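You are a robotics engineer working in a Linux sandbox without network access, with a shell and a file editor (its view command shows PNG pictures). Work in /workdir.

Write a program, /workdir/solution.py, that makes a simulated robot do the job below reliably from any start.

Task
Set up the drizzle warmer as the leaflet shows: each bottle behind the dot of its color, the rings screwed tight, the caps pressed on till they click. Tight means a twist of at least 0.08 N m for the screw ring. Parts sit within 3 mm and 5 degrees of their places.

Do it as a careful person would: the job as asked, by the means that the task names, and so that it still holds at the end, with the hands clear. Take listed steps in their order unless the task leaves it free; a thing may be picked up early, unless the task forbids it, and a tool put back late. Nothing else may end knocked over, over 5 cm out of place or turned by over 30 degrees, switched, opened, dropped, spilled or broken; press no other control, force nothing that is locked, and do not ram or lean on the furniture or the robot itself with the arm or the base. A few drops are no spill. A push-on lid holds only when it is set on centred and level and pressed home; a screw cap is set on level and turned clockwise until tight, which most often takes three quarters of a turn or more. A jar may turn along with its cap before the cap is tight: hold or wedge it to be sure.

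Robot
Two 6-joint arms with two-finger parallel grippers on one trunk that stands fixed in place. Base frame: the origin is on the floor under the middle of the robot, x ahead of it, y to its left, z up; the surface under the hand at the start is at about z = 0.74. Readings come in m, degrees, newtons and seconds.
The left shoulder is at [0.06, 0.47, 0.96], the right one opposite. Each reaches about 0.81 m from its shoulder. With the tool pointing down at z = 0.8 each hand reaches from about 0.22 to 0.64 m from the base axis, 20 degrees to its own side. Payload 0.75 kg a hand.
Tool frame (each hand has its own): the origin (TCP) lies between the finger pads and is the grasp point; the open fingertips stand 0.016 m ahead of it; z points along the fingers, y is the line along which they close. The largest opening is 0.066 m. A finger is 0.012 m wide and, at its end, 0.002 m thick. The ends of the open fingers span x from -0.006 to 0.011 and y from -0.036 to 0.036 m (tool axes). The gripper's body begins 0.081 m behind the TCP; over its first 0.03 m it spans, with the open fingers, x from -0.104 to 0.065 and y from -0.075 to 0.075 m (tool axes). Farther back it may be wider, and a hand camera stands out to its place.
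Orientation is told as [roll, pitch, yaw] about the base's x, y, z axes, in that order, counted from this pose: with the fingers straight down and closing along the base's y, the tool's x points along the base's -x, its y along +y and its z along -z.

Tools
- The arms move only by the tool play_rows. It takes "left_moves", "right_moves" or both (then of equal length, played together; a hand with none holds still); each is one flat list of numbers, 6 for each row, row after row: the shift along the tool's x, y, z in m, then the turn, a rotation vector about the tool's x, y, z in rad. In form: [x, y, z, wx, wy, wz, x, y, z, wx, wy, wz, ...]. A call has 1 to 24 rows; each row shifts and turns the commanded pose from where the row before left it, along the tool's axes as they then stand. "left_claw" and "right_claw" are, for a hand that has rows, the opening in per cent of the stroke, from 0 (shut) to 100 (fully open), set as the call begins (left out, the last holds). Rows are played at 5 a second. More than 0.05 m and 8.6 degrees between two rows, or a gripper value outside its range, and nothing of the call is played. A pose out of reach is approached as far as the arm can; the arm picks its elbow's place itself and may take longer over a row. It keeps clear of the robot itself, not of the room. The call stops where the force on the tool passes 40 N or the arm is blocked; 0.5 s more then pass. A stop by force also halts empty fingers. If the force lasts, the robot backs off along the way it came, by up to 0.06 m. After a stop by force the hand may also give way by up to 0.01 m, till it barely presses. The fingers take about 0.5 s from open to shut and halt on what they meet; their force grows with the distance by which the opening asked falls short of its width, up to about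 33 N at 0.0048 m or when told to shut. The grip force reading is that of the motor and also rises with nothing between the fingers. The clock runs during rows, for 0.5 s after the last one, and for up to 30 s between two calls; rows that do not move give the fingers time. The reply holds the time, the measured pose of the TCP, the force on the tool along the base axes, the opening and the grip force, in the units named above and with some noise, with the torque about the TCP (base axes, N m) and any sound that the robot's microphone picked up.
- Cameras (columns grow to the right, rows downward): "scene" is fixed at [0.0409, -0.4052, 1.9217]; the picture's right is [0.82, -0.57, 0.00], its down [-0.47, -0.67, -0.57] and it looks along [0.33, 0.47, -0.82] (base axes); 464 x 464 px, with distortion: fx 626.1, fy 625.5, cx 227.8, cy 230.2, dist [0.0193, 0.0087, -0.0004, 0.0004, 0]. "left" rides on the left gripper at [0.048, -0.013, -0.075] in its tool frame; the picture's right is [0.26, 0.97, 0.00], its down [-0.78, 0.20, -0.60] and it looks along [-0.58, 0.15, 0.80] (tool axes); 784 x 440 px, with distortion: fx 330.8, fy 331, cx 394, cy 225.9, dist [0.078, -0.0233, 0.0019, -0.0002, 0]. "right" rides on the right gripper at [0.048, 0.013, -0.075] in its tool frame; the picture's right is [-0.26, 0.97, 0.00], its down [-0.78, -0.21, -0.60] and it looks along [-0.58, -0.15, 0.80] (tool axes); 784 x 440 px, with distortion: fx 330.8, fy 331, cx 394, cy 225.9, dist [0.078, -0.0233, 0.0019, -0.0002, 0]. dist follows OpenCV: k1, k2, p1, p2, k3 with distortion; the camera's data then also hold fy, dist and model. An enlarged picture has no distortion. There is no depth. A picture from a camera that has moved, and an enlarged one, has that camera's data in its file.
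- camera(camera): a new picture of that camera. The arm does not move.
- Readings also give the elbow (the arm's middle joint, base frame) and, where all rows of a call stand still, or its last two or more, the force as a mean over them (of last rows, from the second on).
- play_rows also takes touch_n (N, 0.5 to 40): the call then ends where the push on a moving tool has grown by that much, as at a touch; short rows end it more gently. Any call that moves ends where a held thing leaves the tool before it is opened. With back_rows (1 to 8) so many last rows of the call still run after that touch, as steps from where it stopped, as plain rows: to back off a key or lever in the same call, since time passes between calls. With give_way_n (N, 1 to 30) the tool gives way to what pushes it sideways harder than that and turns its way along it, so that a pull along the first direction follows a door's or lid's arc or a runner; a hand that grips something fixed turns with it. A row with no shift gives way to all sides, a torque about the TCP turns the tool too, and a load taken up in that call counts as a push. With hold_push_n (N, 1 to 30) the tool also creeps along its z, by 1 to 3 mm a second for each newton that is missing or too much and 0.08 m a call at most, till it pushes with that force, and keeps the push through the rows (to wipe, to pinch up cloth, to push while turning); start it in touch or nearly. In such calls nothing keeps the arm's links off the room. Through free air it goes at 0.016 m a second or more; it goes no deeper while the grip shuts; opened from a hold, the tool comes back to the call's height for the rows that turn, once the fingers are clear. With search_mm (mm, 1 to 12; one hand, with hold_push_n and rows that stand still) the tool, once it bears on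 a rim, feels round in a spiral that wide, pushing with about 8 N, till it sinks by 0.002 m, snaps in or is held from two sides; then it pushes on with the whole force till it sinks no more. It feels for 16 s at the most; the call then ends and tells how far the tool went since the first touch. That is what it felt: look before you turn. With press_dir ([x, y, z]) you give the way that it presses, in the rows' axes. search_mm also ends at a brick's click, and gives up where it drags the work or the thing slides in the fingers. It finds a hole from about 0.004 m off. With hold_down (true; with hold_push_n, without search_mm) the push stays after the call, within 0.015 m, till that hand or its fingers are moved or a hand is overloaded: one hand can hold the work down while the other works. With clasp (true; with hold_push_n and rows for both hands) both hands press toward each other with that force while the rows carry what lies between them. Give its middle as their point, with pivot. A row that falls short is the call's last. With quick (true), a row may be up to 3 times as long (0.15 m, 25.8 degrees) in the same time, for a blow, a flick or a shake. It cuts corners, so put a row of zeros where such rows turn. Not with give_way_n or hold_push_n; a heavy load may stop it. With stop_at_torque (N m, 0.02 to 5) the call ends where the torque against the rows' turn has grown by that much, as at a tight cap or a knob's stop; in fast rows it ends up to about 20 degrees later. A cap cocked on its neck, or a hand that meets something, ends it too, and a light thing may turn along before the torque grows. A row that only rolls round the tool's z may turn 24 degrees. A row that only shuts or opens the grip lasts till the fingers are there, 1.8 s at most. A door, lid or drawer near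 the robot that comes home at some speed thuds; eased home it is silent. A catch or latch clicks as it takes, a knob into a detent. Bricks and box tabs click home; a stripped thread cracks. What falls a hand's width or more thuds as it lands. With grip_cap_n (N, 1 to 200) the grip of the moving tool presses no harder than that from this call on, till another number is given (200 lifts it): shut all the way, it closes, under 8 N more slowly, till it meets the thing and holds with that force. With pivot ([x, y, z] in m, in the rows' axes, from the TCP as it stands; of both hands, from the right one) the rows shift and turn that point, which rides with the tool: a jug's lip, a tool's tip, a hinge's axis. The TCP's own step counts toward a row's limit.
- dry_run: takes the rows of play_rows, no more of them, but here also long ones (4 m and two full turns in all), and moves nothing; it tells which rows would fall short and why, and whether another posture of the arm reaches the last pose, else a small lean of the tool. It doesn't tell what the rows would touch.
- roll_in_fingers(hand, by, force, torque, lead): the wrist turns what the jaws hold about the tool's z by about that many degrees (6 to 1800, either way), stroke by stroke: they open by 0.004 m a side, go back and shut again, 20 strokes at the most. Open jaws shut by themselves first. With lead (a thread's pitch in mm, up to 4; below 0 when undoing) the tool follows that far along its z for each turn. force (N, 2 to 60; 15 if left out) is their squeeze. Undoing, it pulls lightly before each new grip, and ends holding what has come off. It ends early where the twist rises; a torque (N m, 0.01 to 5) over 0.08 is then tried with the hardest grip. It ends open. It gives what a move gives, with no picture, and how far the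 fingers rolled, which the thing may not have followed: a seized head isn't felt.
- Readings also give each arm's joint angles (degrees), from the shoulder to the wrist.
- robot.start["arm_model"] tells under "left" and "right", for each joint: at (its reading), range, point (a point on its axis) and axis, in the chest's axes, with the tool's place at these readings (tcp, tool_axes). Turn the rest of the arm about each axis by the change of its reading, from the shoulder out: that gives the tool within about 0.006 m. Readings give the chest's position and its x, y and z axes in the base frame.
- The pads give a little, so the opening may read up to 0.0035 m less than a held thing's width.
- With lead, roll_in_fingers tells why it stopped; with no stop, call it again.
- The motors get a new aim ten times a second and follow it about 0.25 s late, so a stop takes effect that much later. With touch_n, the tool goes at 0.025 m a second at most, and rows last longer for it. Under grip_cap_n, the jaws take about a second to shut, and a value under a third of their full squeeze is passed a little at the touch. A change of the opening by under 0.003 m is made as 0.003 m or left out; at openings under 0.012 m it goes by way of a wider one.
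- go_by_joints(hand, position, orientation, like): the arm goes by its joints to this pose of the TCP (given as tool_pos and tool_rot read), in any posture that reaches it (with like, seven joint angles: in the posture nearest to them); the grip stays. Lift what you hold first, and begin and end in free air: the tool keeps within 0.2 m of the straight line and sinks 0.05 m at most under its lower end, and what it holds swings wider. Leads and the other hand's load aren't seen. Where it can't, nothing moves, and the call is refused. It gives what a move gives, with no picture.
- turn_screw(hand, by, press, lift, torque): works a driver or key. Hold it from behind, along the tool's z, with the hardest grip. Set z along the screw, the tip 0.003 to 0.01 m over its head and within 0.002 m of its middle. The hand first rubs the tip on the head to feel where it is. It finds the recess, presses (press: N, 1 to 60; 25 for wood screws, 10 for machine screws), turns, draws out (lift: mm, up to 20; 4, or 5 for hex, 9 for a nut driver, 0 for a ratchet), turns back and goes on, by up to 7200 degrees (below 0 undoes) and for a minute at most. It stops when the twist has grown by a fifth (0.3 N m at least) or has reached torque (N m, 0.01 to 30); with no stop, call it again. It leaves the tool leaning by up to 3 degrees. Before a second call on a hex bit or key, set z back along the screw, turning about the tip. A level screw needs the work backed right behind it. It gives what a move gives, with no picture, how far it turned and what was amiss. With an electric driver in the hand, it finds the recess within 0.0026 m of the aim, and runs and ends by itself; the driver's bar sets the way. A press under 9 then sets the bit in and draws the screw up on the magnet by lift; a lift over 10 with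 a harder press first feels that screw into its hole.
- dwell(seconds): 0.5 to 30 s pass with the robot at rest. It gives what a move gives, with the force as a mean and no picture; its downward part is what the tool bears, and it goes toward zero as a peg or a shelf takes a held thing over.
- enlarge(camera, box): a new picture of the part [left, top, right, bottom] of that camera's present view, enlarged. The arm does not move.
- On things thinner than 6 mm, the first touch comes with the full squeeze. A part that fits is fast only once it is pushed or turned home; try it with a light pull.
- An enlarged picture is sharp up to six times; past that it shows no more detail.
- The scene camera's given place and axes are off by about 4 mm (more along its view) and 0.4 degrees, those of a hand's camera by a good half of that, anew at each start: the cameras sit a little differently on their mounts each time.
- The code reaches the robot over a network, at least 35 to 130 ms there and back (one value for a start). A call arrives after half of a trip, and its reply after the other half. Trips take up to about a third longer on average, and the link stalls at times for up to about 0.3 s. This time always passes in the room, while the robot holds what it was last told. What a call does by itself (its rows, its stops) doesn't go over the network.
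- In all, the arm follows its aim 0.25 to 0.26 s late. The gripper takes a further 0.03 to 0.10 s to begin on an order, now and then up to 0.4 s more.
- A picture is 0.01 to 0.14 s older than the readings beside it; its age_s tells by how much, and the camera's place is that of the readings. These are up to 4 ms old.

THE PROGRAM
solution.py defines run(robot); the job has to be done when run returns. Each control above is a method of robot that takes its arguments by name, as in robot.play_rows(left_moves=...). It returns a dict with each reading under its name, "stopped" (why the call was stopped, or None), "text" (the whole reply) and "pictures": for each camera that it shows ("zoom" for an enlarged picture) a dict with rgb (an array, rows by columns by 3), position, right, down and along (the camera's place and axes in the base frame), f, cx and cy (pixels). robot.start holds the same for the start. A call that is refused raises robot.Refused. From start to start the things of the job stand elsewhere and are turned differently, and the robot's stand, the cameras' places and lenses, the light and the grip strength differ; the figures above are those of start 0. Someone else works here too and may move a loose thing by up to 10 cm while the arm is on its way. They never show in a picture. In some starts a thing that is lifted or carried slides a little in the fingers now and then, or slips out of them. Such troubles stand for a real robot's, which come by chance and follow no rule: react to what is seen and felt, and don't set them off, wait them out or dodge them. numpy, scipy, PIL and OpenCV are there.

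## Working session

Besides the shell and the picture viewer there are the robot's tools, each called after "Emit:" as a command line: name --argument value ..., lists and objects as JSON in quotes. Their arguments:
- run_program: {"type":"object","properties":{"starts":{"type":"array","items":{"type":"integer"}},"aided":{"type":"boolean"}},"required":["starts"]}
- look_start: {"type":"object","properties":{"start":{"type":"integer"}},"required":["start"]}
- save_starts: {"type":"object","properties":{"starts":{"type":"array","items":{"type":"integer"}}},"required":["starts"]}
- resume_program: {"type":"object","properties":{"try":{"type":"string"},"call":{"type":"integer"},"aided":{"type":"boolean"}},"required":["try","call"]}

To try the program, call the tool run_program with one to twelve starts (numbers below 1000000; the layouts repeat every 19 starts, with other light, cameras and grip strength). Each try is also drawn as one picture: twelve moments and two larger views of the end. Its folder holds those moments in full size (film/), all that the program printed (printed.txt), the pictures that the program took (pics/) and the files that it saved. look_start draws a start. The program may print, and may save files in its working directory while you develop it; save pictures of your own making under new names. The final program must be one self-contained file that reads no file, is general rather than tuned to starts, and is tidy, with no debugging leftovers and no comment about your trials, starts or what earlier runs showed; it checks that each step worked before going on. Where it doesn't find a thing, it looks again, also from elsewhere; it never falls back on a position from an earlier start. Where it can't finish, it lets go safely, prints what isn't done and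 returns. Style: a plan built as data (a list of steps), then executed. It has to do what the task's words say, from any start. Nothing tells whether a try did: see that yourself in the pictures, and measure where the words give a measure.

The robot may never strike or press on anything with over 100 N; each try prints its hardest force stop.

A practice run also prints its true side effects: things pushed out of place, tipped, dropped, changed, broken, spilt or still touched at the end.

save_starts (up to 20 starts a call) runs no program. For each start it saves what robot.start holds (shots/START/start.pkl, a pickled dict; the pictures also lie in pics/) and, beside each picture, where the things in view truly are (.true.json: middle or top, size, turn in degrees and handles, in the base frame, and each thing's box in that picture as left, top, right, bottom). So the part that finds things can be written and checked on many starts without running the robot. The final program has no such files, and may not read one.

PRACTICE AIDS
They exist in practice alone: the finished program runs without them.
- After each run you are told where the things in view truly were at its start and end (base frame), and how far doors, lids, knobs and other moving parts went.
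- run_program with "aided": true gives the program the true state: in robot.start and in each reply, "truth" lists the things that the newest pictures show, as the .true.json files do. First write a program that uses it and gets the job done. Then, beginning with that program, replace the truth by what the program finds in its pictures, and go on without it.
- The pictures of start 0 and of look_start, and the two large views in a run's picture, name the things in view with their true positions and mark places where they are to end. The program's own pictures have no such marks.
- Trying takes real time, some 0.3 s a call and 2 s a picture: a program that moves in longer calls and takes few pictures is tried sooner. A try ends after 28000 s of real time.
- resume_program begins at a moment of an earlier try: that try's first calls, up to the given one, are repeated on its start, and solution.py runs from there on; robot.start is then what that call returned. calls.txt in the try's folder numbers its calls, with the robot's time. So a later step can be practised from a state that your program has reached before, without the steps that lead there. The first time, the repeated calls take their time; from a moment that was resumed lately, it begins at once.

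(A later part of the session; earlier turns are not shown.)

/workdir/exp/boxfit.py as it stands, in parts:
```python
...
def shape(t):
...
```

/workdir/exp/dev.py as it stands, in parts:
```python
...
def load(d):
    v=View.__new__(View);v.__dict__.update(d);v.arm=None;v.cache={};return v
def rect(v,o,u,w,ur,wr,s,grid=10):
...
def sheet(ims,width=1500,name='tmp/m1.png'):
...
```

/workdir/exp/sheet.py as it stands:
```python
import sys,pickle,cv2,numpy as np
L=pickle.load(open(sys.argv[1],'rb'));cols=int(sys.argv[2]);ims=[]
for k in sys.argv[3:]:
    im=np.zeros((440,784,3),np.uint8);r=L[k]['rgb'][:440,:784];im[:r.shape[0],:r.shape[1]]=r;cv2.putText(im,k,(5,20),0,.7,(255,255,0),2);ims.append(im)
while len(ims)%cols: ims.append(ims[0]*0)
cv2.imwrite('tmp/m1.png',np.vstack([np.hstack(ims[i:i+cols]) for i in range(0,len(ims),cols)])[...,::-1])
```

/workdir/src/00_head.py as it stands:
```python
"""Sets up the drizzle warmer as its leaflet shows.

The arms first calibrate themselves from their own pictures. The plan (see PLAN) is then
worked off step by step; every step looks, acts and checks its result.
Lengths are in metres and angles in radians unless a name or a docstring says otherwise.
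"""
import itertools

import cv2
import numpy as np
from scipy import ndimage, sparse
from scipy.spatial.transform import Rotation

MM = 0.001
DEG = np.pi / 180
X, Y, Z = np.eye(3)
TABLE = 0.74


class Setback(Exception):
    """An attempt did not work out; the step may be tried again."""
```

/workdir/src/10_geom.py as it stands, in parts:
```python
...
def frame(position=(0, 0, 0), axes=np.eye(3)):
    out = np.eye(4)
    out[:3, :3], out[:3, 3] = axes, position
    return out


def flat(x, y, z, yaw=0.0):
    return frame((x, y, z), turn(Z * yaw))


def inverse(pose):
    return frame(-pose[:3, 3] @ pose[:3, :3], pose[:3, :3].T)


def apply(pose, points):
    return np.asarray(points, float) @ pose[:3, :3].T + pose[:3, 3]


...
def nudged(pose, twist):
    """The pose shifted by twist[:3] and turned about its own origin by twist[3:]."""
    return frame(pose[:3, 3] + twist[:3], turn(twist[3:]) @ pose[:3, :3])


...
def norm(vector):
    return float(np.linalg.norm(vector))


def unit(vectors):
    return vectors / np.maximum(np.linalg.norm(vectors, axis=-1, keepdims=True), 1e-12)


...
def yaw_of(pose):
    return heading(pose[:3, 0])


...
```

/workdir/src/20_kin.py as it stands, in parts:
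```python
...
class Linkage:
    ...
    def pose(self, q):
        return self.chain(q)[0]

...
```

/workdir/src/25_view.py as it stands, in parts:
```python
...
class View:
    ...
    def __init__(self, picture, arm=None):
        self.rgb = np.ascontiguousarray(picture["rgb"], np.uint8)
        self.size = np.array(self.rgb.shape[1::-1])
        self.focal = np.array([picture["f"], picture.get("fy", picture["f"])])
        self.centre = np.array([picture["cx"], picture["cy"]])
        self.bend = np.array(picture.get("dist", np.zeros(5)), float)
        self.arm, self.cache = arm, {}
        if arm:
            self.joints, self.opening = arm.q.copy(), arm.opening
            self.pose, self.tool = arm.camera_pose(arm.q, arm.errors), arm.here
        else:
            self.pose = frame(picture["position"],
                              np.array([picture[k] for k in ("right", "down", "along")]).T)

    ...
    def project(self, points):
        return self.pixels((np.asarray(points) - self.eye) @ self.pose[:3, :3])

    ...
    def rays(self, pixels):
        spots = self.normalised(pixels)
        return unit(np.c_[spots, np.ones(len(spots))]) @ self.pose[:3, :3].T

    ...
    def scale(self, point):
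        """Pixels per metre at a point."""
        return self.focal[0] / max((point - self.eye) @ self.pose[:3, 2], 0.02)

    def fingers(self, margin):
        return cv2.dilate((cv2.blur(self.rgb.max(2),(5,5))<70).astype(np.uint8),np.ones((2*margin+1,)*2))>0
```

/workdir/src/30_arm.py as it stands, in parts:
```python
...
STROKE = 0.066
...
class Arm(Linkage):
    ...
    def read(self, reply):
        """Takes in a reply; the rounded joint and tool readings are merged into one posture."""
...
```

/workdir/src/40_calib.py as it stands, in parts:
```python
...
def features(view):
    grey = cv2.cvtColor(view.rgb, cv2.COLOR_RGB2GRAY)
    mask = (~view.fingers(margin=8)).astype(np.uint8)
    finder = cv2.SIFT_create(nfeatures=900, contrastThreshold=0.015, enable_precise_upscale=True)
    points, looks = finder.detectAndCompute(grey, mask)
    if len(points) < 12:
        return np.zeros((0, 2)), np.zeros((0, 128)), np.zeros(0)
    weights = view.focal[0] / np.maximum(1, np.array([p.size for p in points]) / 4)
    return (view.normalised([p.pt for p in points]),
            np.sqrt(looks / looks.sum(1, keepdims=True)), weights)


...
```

View /workdir/tmp/m1.png

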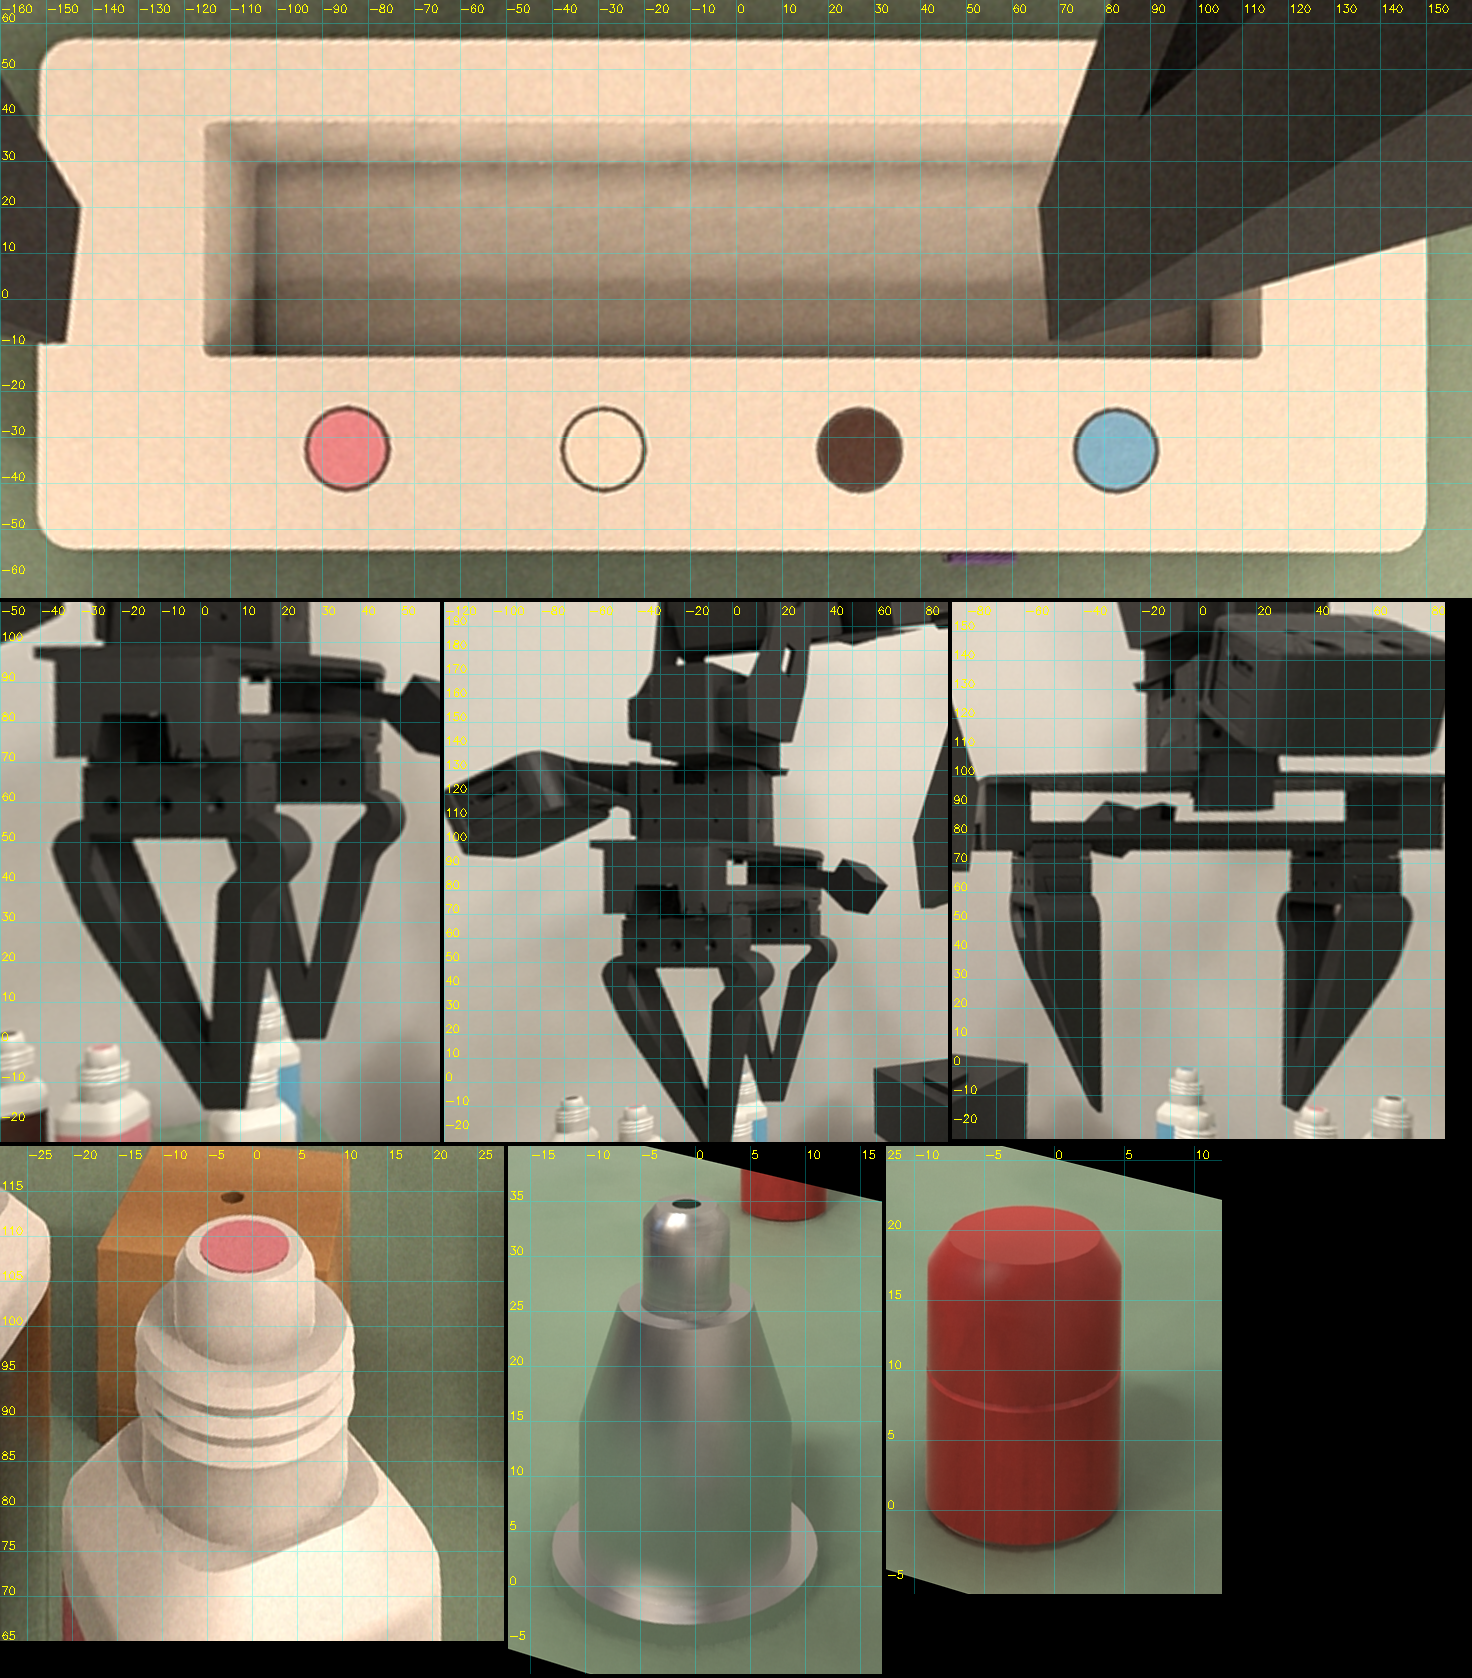

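```bash
cd /workdir
cat > src/26_shape.py <<'E'
# ---------------------------------------------------------------------------------------------
# Shapes, and fitting their outlines to pictures
# ---------------------------------------------------------------------------------------------

# How the colour changes across an edge, going outward; ANY takes every change.
ANY, LIGHT_IN, DARK_IN, PURPLE_IN, RED_IN = range(5)
CUES = unit(np.array([[0, 0, 0], [-1, -1, -1], [1, 1, 1], [-1, 2, -1], [-2, 1, 1.0]])).astype(np.float32)
BINS = 16
MARCH = np.cumsum(0.6 * MM * 1.13 ** np.arange(28))


class Loft:
    """A stack of circles (z, radius) or rounded boxes (z, half x, half y, radius), given in mm.

    `rims` and `limbs` name the levels and the side bands whose edges show, each with its cue.
    """

    def __init__(self, levels, at=(0, 0), hollow=False, rims=None, limbs=None):
        rows = [row if len(row) == 4 else (row[0], row[1], row[1], row[1]) for row in levels]
        self.levels, self.at = np.array(rows, float) * MM, np.array([*at, 0.0]) * MM
        self.hollow, self.rims, self.limbs = hollow, rims or {}, limbs or {}

    def rim(self, level, angles):
        """Points of a level whose outward directions have these angles."""
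        z, half_x, half_y, radius = self.levels[level]
        out = np.c_[np.cos(angles), np.sin(angles), np.zeros(len(angles))]
        return self.at + np.sign(out) * [half_x - radius, half_y - radius, 0] + out * radius + Z * z, out

    def contains(self, points, slack):
        """Whether points lie more than `slack` inside the side walls."""
        local, z = points - self.at, self.levels[:, 0]
        half_x, half_y, radius = (np.interp(local[..., 2], z, self.levels[:, k]) for k in (1, 2, 3))
        dx, dy = abs(local[..., 0]) - half_x + radius, abs(local[..., 1]) - half_y + radius
        gap = np.hypot(np.maximum(dx, 0), np.maximum(dy, 0)) + np.minimum(np.maximum(dx, dy), 0) - radius
        return (gap < -slack) & (local[..., 2] > z[0] + slack) & (local[..., 2] < z[-1] - slack)

    def edges(self, eye, spacing):
        """Samples of the edges seen from `eye`, as (points, tangents, outward directions, cue)."""
        angles = (np.arange(97) + 0.5) * 2 * np.pi / 96
        for level, cue in self.rims.items():
            points, out = self.rim(level, angles)
            way = np.r_[0, np.cumsum(np.linalg.norm(np.diff(points, axis=0), axis=1))]
            stops = np.linspace(0, way[-1], max(12, int(way[-1] / spacing)), endpoint=False)
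            points, out = (np.stack([np.interp(stops, way, c) for c in a.T], 1) for a in (points, out))
            yield points, np.cross(Z, unit(out)), unit(out), cue
        for band, cue in self.limbs.items():
            (low, out), (high, _) = self.rim(band, angles), self.rim(band + 1, angles)
            facing = (np.cross(np.cross(Z, out), high - low) * (eye - low)).sum(1)
            for k in np.nonzero(facing[:-1] * facing[1:] < 0)[0]:
                share = facing[k] / (facing[k] - facing[k + 1])
                angle = angles[k:k + 1] + share * (angles[1] - angles[0])
                (start, normal), (end, _) = self.rim(band, angle), self.rim(band + 1, angle)
                yield (*line_samples(start[0], end[0], normal[0], spacing), cue)


def line_samples(start, end, outward, spacing):
    count = max(2, int(norm(end - start) / spacing))
    points = start + (np.arange(count)[:, None] + 0.5) / count * (end - start)
    return points, np.tile(unit(end - start), (count, 1)), np.tile(outward, (count, 1))


class Shape:
    """A solid made of lofts, less the hollow ones."""

    def __init__(self, *lofts):
        self.lofts = lofts
        solid = [loft for loft in lofts if not loft.hollow]
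        self.height = max(loft.levels[:, 0].max() for loft in solid)
        self.half = np.max([loft.levels[:, 1:3].max(0) + abs(loft.at[:2]) for loft in solid], axis=0)
        self.radius = max(norm(self.half - solid[0].levels[0, 3]) + solid[0].levels[0, 3], self.half.max())

    def contains(self, points, slack=0.15 * MM):
        inside = np.any([loft.contains(points, slack) for loft in self.lofts if not loft.hollow], axis=0)
        for loft in self.lofts:
            if loft.hollow:
                inside &= ~loft.contains(points, -slack)
        return inside

    def hides(self, points, eye, slack=0.15 * MM):
        """Whether the solid stands between points and the eye (both in its own frame)."""
        ways = unit(eye - points)
        reach = norm([self.radius, self.height / 2])
        first = np.maximum(((Z * self.height / 2 - points) * ways).sum(1) - reach, 0)
        steps = np.r_[MARCH, np.linspace(0, 2 * reach, 30)[1:]]
        return self.contains(points[:, None] + ways[:, None] * (first[:, None] + steps)[..., None], slack).any(1)

    def edges(self, eye, spacing):
        return [edge for loft in self.lofts for edge in loft.edges(eye, spacing)]


class Outline:
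    """The samples of a posed shape's edges that one view shows."""

    def __init__(self, shape, pose, view, others=(), pixels=6.0):
        eye = apply(inverse(pose), view.eye)
        edges = shape.edges(eye, max(pixels / view.scale(pose[:3, 3]), shape.radius / 45))
        points, tangents, outward = (np.vstack([edge[k] for edge in edges]) for k in range(3))
        cues = np.concatenate([np.full(len(edge[0]), edge[3]) for edge in edges])
        facing = ~shape.hides(points, eye)
        points = apply(pose, points)
        spots = view.project(points)
        along = unit(view.project(points + 1e-4 * tangents @ pose[:3, :3].T) - spots)
        normals = np.c_[-along[:, 1], along[:, 0]]
        out = ((view.project(points + 1e-4 * outward @ pose[:3, :3].T) - spots) * normals).sum(1)
        shown = facing & view.shows(points, 4)
        if shape is not FINGERTIPS:
            shown &= ~view.behind_fingers(points)
        for other, place in others:
            if shown.any():
                shown[shown] = ~other.hides(apply(inverse(place), points[shown]),
                                            apply(inverse(place), view.eye), -0.7 * MM)
        self.view, self.share = view, shown.sum() / max(facing.sum(), 1)
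        self.points, self.spots, self.cues = points[shown], spots[shown], cues[shown]
        self.normals = (normals * np.where(out < 0, -1, 1)[:, None])[shown]

    def slopes(self, origin, freedom):
        """Pixel motion of every sample for each column of `freedom` (twists about `origin`)."""
        moves = freedom[:3].T[:, None] + np.cross(freedom[3:].T[:, None], self.points - origin)
        return (self.view.project(self.points + 0.01 * moves) - self.spots).transpose(1, 2, 0) / 0.01

    def nearest_edges(self, reach=4):
        """Distance along each normal to the best edge near the sample, and that edge's clearness."""
        steps = np.arange(-reach - 3, reach + 3.1, 0.5)
        along = self.normals[:, ::-1] * [-1, 1]
        grid = (self.spots[:, None] + steps[:, None] * self.normals[:, None]).astype(np.float32)
        colours = self.view.rgb.astype(np.float32)
        lines = np.mean([cv2.remap(colours, grid + (k * along[:, None]).astype(np.float32), None,
                                   cv2.INTER_LINEAR, borderMode=cv2.BORDER_REPLICATE)
                         for k in (-2, -1, 0, 1, 2)], axis=0)
        change = 2 * ndimage.gaussian_filter1d(lines, 1.6, axis=1, order=1) / (lines.mean(1, keepdims=True) + 20)
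        strength = np.where((self.cues == ANY)[:, None], np.linalg.norm(change, axis=2),
                            np.einsum("nkc,nc->nk", change, CUES[self.cues]))
        before, here, after = strength[:, :-2], strength[:, 1:-1], strength[:, 2:]
        peaks = np.where((here >= before) & (here > after), clearness(here, self.view), 0)
        best = (peaks * np.exp(-0.5 * (steps[1:-1] / (0.6 * reach)) ** 2)).argmax(1)
        a, b, c, clear = (values[np.arange(len(best)), best] for values in (before, here, after, peaks))
        return steps[1:-1][best] + 0.25 * np.clip((c - a) / np.maximum(2 * b - a - c, 1e-6), -1, 1), clear


def clearness(strength, view):
    """Maps an edge's contrast per pixel to 0..1."""
    power = np.maximum(strength, 0) ** 2
    return power / (power + view.faint ** 2)


def edge_maps(view, cue, shrink, slack):
    """For every direction, how clearly an edge of this cue lies within `slack` of each pixel."""
    if (cue, shrink) not in view.cache:
        small = cv2.resize(view.rgb, None, fx=1 / shrink, fy=1 / shrink, interpolation=cv2.INTER_AREA)
        smooth = np.log(cv2.GaussianBlur(small.astype(np.float32), (0, 0), 0.9) + 20)
        dx, dy = (cv2.Sobel(smooth, cv2.CV_32F, i, 1 - i, scale=0.125) for i in (1, 0))
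        if cue == ANY:
            xx, xy, yy = (dx * dx).sum(2), (dx * dy).sum(2), (dy * dy).sum(2)
            size, angle = np.sqrt(xx + yy), 0.5 * np.arctan2(2 * xy, xx - yy)
        else:
            size, angle = cv2.cartToPolar(dx @ CUES[cue], dy @ CUES[cue])
        clear = 255 * clearness(size, view) * (0.4 + 0.6 * size / (cv2.dilate(size, np.ones((3, 3))) + 1e-6))
        agree = [np.cos(angle - k * np.float32(2 * np.pi / BINS)) for k in range(BINS)]
        view.cache[cue, shrink] = [(clear * np.square(np.square(a * a * (a > 0) if cue else a * a))).astype(np.uint8)
                                   for a in agree]
    if not slack:
        return np.array(view.cache[cue, shrink])
    box = (2 * slack + 1,) * 2
    return np.array([cv2.blur(cv2.dilate(m, np.ones(box)), box) for m in view.cache[cue, shrink]])


def search(outlines, origin, freedom):
    """Coarse to fine: the mix of the freedoms that lays most samples on edges."""
    random = np.random.default_rng(0)
    outlines = [o for o in outlines if len(o.points)]
    slopes = [o.slopes(origin, freedom) for o in outlines]
    sway = np.sqrt(np.vstack([(s ** 2).sum(1) for s in slopes]).mean(0))
    trials = 1.3 * random.normal(size=(3000, len(sway)))
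    blur = max(norm(sway) / 7, 1.0)
    for _ in range(5):
        score, count = -0.006 * (trials ** 2).sum(1), sum(min(len(o.points), 160) for o in outlines)
        for outline, slope in zip(outlines, slopes):
            some = np.linspace(0, len(slope) - 1, min(len(slope), 160)).astype(int)
            shrink = 2 if outline.view.focal[0] > 600 or blur > 3 else 1
            bins = np.round(np.arctan2(*outline.normals[some].T[::-1]) * BINS / (2 * np.pi)).astype(int) % BINS
            spots = (outline.spots[some, :, None] + slope[some] @ trials.T + 0.5) / shrink
            for cue in set(outline.cues[some]):
                maps = edge_maps(outline.view, cue, shrink, int(blur / shrink))
                own = outline.cues[some] == cue
                u, v = (np.clip(spots[own, k], 0, maps.shape[2 - k] - 1).astype(int) for k in (0, 1))
                score += maps[bins[own, None], v, u].sum(0) / (255.0 * count)
        best = trials[np.argsort(-score)[:60]]
        jitter = np.minimum(0.8 * blur / np.maximum(sway, 1e-6), 0.4)
        trials = np.vstack([best, np.repeat(best, 24, 0) + jitter * random.normal(size=(1440, len(sway)))])
        blur = max(blur * 0.55, 0.7)
    return best[0]


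class Fit:
    """A shape fitted to views, starting from `pose` and free along the 1-sigma twists in `freedom`.

    `support` is the share of the shown outline that lies on edges, `share` how much of it shows.
    """

    def __init__(self, shape, pose, views, freedom, others=(), coarse=True):
        self.pose, self.support, self.share = pose, 0.0, 0.0
        origin, state = pose[:3, 3], np.zeros(freedom.shape[1])
        for reach in ([None] if coarse else []) + [4, 3, 2, 2]:
            self.outlines = [o for o in (Outline(shape, self.pose, v, others) for v in views) if len(o.points)]
            if sum(len(o.points) for o in self.outlines) < 12:
                self.support = 0.0
                return
            if reach is None:
                state = search(self.outlines, origin, freedom)
            else:
                state = self.refined(state, freedom, reach)
            self.pose = nudged(pose, freedom @ state)
        self.share = max(o.share for o in self.outlines)

    def refined(self, state, freedom, reach):
        slope = np.vstack([np.einsum("nak,na->nk", o.slopes(self.pose[:3, 3], freedom), o.normals)
                           for o in self.outlines])
        gap, clear = np.hstack([o.nearest_edges(reach) for o in self.outlines])
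        near = np.concatenate([np.full(len(o.points), np.hypot(0.7, 0.1 * MM * o.view.scale(self.pose[:3, 3])))
                               for o in self.outlines])
        change = np.zeros(len(state))
        for _ in range(4):
            agree = clear / (1 + ((gap - slope @ change) / near) ** 2) ** 2
            weight = agree / near ** 2 * min(1, 60 / len(gap))
            normal = slope.T @ (slope * weight[:, None]) + np.eye(len(state))
            change = np.linalg.solve(normal, slope.T @ (weight * gap) - state)
        self.support = float((clear / (1 + ((gap - slope @ change) / (1.5 * near)) ** 4)).mean())
        self.covariance = freedom @ np.linalg.inv(normal) @ freedom.T
        return state + change


def freedoms(shift=(0, 0, 0), spin=(0, 0, 0), axes=np.eye(3), lever=(0, 0, 0)):
    """Twists along and about `axes` (mm, degrees); `lever` leads from the turns' centre to the origin."""
    shifts = [np.r_[axis * size * MM, 0, 0, 0] for axis, size in zip(axes.T, shift) if size]
    spins = [np.r_[np.cross(axis, lever), axis] * size * DEG for axis, size in zip(axes.T, spin) if size]
    return np.array(shifts + spins).T


E
cat > src/27_parts.py <<'E'
# ---------------------------------------------------------------------------------------------
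# The kit and the gripper. Every part's origin is the middle of its foot. The warmer's origin lies
# under the middle of its well, its x axis runs along the well and its dots are on the -y side.
# ---------------------------------------------------------------------------------------------

SLOT_X = (-84, -28, 28, 84)
DOT_Y, DOT_RADIUS = -46, 9.4
PROBE_HOLE = (131, 12)

WARMER = Shape(
    Loft([(0, 152, 56, 8), (50, 152, 56, 8)], at=(0, -12), rims={1: LIGHT_IN}),
    Loft([(15, 116, 26, 2), (50, 116, 26, 2)], hollow=True, rims={1: DARK_IN}),
    Loft([(20, 2.2, 2.2, 1.5), (50, 2.2, 2.2, 1.5)], at=PROBE_HOLE, hollow=True, rims={1: DARK_IN}),
    *[Loft([(49.9, DOT_RADIUS), (50, DOT_RADIUS)], at=(x, DOT_Y), rims={1: DARK_IN}) for x in SLOT_X])
LINER = Shape(
    Loft([(0, 115, 25, 6), (45.5, 115, 25, 6)], rims={1: PURPLE_IN}),
    Loft([(2, 113, 23, 4), (46, 113, 23, 4)], hollow=True))
COVER = Shape(
    Loft([(0, 119, 29, 1.5), (13, 119, 29, 1.5)], rims={1: PURPLE_IN}),
    Loft([(0, 116, 26, 1), (9, 116, 26, 1)], hollow=True),
    *[Loft([(9, 19, 19, 7), (13, 19, 19, 7)], at=(x, 0), hollow=True, rims={0: ANY, 1: ANY}) for x in SLOT_X])
BOTTLE = Shape(
    Loft([(0, 18, 18, 6), (72, 18, 18, 6), (76, 18, 18, 6), (85, 12.5, 12.5, 4)],
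         rims={0: ANY, 1: ANY, 2: ANY}, limbs={0: ANY, 1: ANY}),
    Loft([(85, 11.3), (93, 11.3), (94, 12), (99, 12), (100, 11.3)], rims={4: ANY}, limbs={0: ANY}),
    Loft([(100, 7.8), (108.5, 7.8), (110, 6.5)], rims={1: ANY}, limbs={0: ANY}),
    Loft([(110, 5), (110.1, 5)], rims={1: ANY}))
NOZZLE = Shape(
    Loft([(0, 12), (2, 12)], rims={1: ANY}),
    Loft([(2, 9.5), (13, 9.5), (24, 6)], rims={0: ANY, 2: ANY}, limbs={0: ANY, 1: ANY}),
    Loft([(24, 3.9), (31.5, 3.9), (33, 2.7)], rims={2: ANY}, limbs={0: ANY}),
    Loft([(30, 1.3), (33, 1.3)], hollow=True, rims={1: DARK_IN}))
RING = Shape(
    Loft([(0, 16.3), (13, 16.3), (14, 15.5)], rims={0: ANY, 1: PURPLE_IN}, limbs={0: ANY}),
    Loft([(0, 13), (11.5, 13), (11.6, 10.3), (14, 10.3)], hollow=True, rims={3: ANY}))
CAP = Shape(
    Loft([(0, 6.9), (17, 6.9), (19, 5.4)], rims={0: RED_IN, 1: RED_IN, 2: RED_IN}, limbs={0: RED_IN}),
    Loft([(0, 4.3), (9, 4.3)], hollow=True, rims={0: DARK_IN}))
PROBE = Shape(
    Loft([(68, 14.5), (80, 14.5)], rims={0: ANY, 1: ANY}, limbs={0: ANY}),
    Loft([(0, 0.5), (3, 1.6), (68, 1.6)], limbs={0: ANY, 1: ANY}))

# One finger in the tool frame (mm), with y counted outward from its pad.
TIP_CORNERS = np.array([[0, 0, 16.3], [11, 0, 16.3], [11, 2, 16.3], [0, 2, 16.3]])
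FINGER_PIECES = [np.vstack([TIP_CORNERS, [[-37, 0, -48], [15, 0, -38], [15, 25, -38], [-37, 30, -48]]]),
                 np.array([(x, y, z) for x, z in ((15, -37), (26, -45), (28, -51), (25, -57), (20, -71),
                                                  (-31, -71), (-38, -50)) for y in (0, 30)])]
FINGER_PLANES = [ConvexHull(piece * MM).equations for piece in FINGER_PIECES]
FINGER_EDGES = [([0, 0, 16.3], [11, 0, 16.3], Z), ([0, 0, 16.3], [-28, 0, -32], -X), ([11, 2, 16.3], [13, 14, -12], X)]


class Fingertips:
    """The edges that the open fingers show against the room."""
    radius = 0.04

    @staticmethod
    def edges(eye, spacing):
        return [(*line_samples(*((np.array([start, end]) * MM + Y * STROKE / 2) * [1, side, 1]), out, spacing), DARK_IN)
                for start, end, out in FINGER_EDGES for side in (1, -1)]

    @staticmethod
    def hides(points, eye):
        return np.zeros(len(points), bool)


FINGERTIPS = Fingertips()


E
python - <<'E'
import re
p='/workdir/src/25_view.py';s=open(p).read()
i=s.index('    def fingers(self, margin)')
s=s[:i]+'''    def shows(self, points, border=0):
        spots = self.project(points)
        ahead = (np.asarray(points) - self.eye) @ self.pose[:3, 2] > 0.02
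        return ahead & np.all((spots > border) & (spots < self.size - 1 - border), axis=-1)

    def behind_fingers(self, points, margin=0.8 * MM):
        """Whether a finger of the camera's own hand stands between points and the lens."""
        hidden = np.zeros(len(points), bool)
        if self.tool is None:
            return hidden
        for side, planes in itertools.product((1, -1), FINGER_PLANES):
            ends = apply(inverse(self.tool), np.vstack([self.eye, points])) * [1, side, 1] - Y * self.opening / 2
            heights = ends @ planes[:, :3].T + planes[:, 3] - margin
            rise = heights[1:] - heights[0]
            crossing = -heights[0] / np.where(abs(rise) < 1e-9, 1e-9, rise)
            enters = np.where(rise < 0, crossing, 0).max(1)
            leaves = np.where(rise >= 0, crossing, 1).min(1)
            hidden |= np.maximum(enters, 0) < np.minimum(leaves, 1)
        return hidden

    def fingers(self, margin):
        """Mask of the pixels that the camera's own fingers cover."""
        grid = np.stack(np.meshgrid(*(np.arange(2, n, 4) for n in self.size)), -1)
        hidden = self.behind_fingers(self.eye + self.rays(grid), margin).reshape(grid.shape[:2])
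        return cv2.resize(hidden.astype(np.uint8), tuple(self.size), interpolation=cv2.INTER_NEAREST) > 0

    @property
    def faint(self):
        """Contrast per pixel at which an edge begins to stand out of this picture's grain."""
        if "faint" not in self.cache:
            smooth = np.log(cv2.GaussianBlur(self.rgb.astype(np.float32), (0, 0), 1.0) + 20)
            grain = np.linalg.norm(np.diff(smooth[::3], axis=1), axis=2)
            self.cache["faint"] = 0.008 + 1.5 * float(np.percentile(grain, 35))
        return self.cache["faint"]


'''
s=s.replace("            self.pose = frame(picture[\"position\"],","            self.tool = None\n            self.pose = frame(picture[\"position\"],")
open(p,'w').write(s)
p='/workdir/src/00_head.py';s=open(p).read()
s=s.replace("from scipy.spatial.transform","from scipy.spatial import ConvexHull\nfrom scipy.spatial.transform");open(p,'w').write(s)
p='/workdir/src/40_calib.py';s=open(p).read()
s=s.replace("margin=8","margin=3 * MM");open(p,'w').write(s)
E
cat >> exp/dev.py <<'E'
def draw(fit,crop=True,scale=1,label=''):
    out=[]
    for o in fit.outlines:
        im=cv2.resize(o.view.rgb,None,fx=scale,fy=scale,interpolation=cv2.INTER_CUBIC) if scale!=1 else o.view.rgb.copy()
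        gap,clear=o.nearest_edges(3);near=np.hypot(.7,.1*MM*o.view.scale(fit.pose[:3,3]))
        for s,g,c in zip((o.spots+.5)*scale-.5,gap,clear):
            cv2.circle(im,tuple((s*8).round().astype(int).tolist()),9,(0,255,0) if abs(g)<1.5*near and c>.4 else (255,0,0),-1,cv2.LINE_AA,3)
        if crop:
            a=np.maximum(o.spots.min(0)*scale-20,0).astype(int);b=(o.spots.max(0)*scale+20).astype(int);im=im[a[1]:b[1],a[0]:b[0]].copy()
        cv2.putText(im,'%s %.2f'%(label,fit.support),(2,12),0,.45,(255,255,0),1);out.append(im)
    return out
E
cat > exp/m2.py <<'E'
exec(open('/workdir/exp/dev.py').read())
import time
L=pickle.load(open('runs/008_start0/log.pkl','rb'));V={k:load(d) for k,d in L.items() if isinstance(d,dict)}
ims=[]
def t(name,shape,pose,keys,fr):
    t0=time.time();f=Fit(shape,pose,[V[k] for k in keys],fr);print(name,f.pose[:3,3]/MM,yaw_of(f.pose)/DEG,f.support,f.share,np.sqrt(np.diag(f.covariance))[:3]/MM,time.time()-t0,[V[k].faint for k in keys]);ims.extend(draw(f,label=name));return f
F=freedoms((3,3,1.5),(0,0,2))
t('warmer',WARMER,flat(.545,.28,.74,-90*DEG),['warm1','warm2','warm3','finger0'],F);ims[-4:]=ims[-3:-2]
t('liner',LINER,flat(.406,.298,.74,91*DEG),['liner1','liner2','finger0'],F);ims[-3:]=ims[-3:-2]
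t('cover',COVER,flat(.308,.291,.74,-91*DEG),['cover1','cover2'],F);ims.pop()
t('bottle',BOTTLE,flat(.397,.503,.74,-53*DEG),['bottle1','bottle2'],F)
F=freedoms((3,3,1.5))
t('noz',NOZZLE,flat(.366,-.089,.74),['noz2','noz3'],F)
t('ring',RING,flat(.393,.077,.74),['ring1'],F)
t('cap',CAP,flat(.414,-.004,.74),['cap1'],F)
v=V['finger66'];f=Fit(FINGERTIPS,v.tool,[v],freedoms((3,3,3),(.3,.3,.3),v.tool[:3,:3]));print(f.support,(inverse(v.tool)@f.pose)[:3,3]/MM);ims+=draw(f)
v=V['finger20'];im=v.rgb.copy();im[v.fingers(.8*MM)]//=2;im[v.fingers(.8*MM),2]+=60;ims.append(im[::2,::2])
sheet(ims,1600)
E
python exp/m2.py
```

```text
warmer [ 546.36  280.85  738.42] -90.06516581469793 0.8133998713762461 0.7806788511749347 [ 0.10  0.07  0.17] 0.632652759552002 [0.01840541403926909, 0.015892001187428832, 0.01622572805918753, 0.01946238809451461]
liner [ 405.27  299.46  739.36] 91.05762250842204 0.4156394747723896 0.94 [ 0.16  0.12  0.27] 0.12083125114440918 [0.017941358352079988, 0.019593872914090753, 0.01946238809451461]
cover [ 307.17  292.64  738.65] -90.8515521889286 0.8058745403947991 0.362453531598513 [ 0.06  0.05  0.10] 0.19572138786315918 [0.017540462400764227, 0.018284525342285633]
bottle [ 398.36  504.13  737.79] -55.09030798836119 0.4785061877600699 0.7287671232876712 [ 0.12  0.05  0.16] 0.18520736694335938 [0.020182561215013266, 0.017852903429418802]
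noz [365.09 -88.70 742.17] 0.0 0.7792880292310871 1.0 [ 0.04  0.08  0.08] 0.16076374053955078 [0.01054551850957796, 0.01057601885823533]
ring [ 391.32   78.78  741.20] 0.0 0.715330038176258 1.0 [ 0.05  0.07  0.20] 0.07957124710083008 [0.017558770572766662]
cap [413.00  -0.46 739.70] 0.0 0.5390186828902765 1.0 [ 0.12  0.30  0.15] 0.06974434852600098 [0.010710689324885607]
0.31560735825211816 [ 2.11  1.72 -6.30]
```

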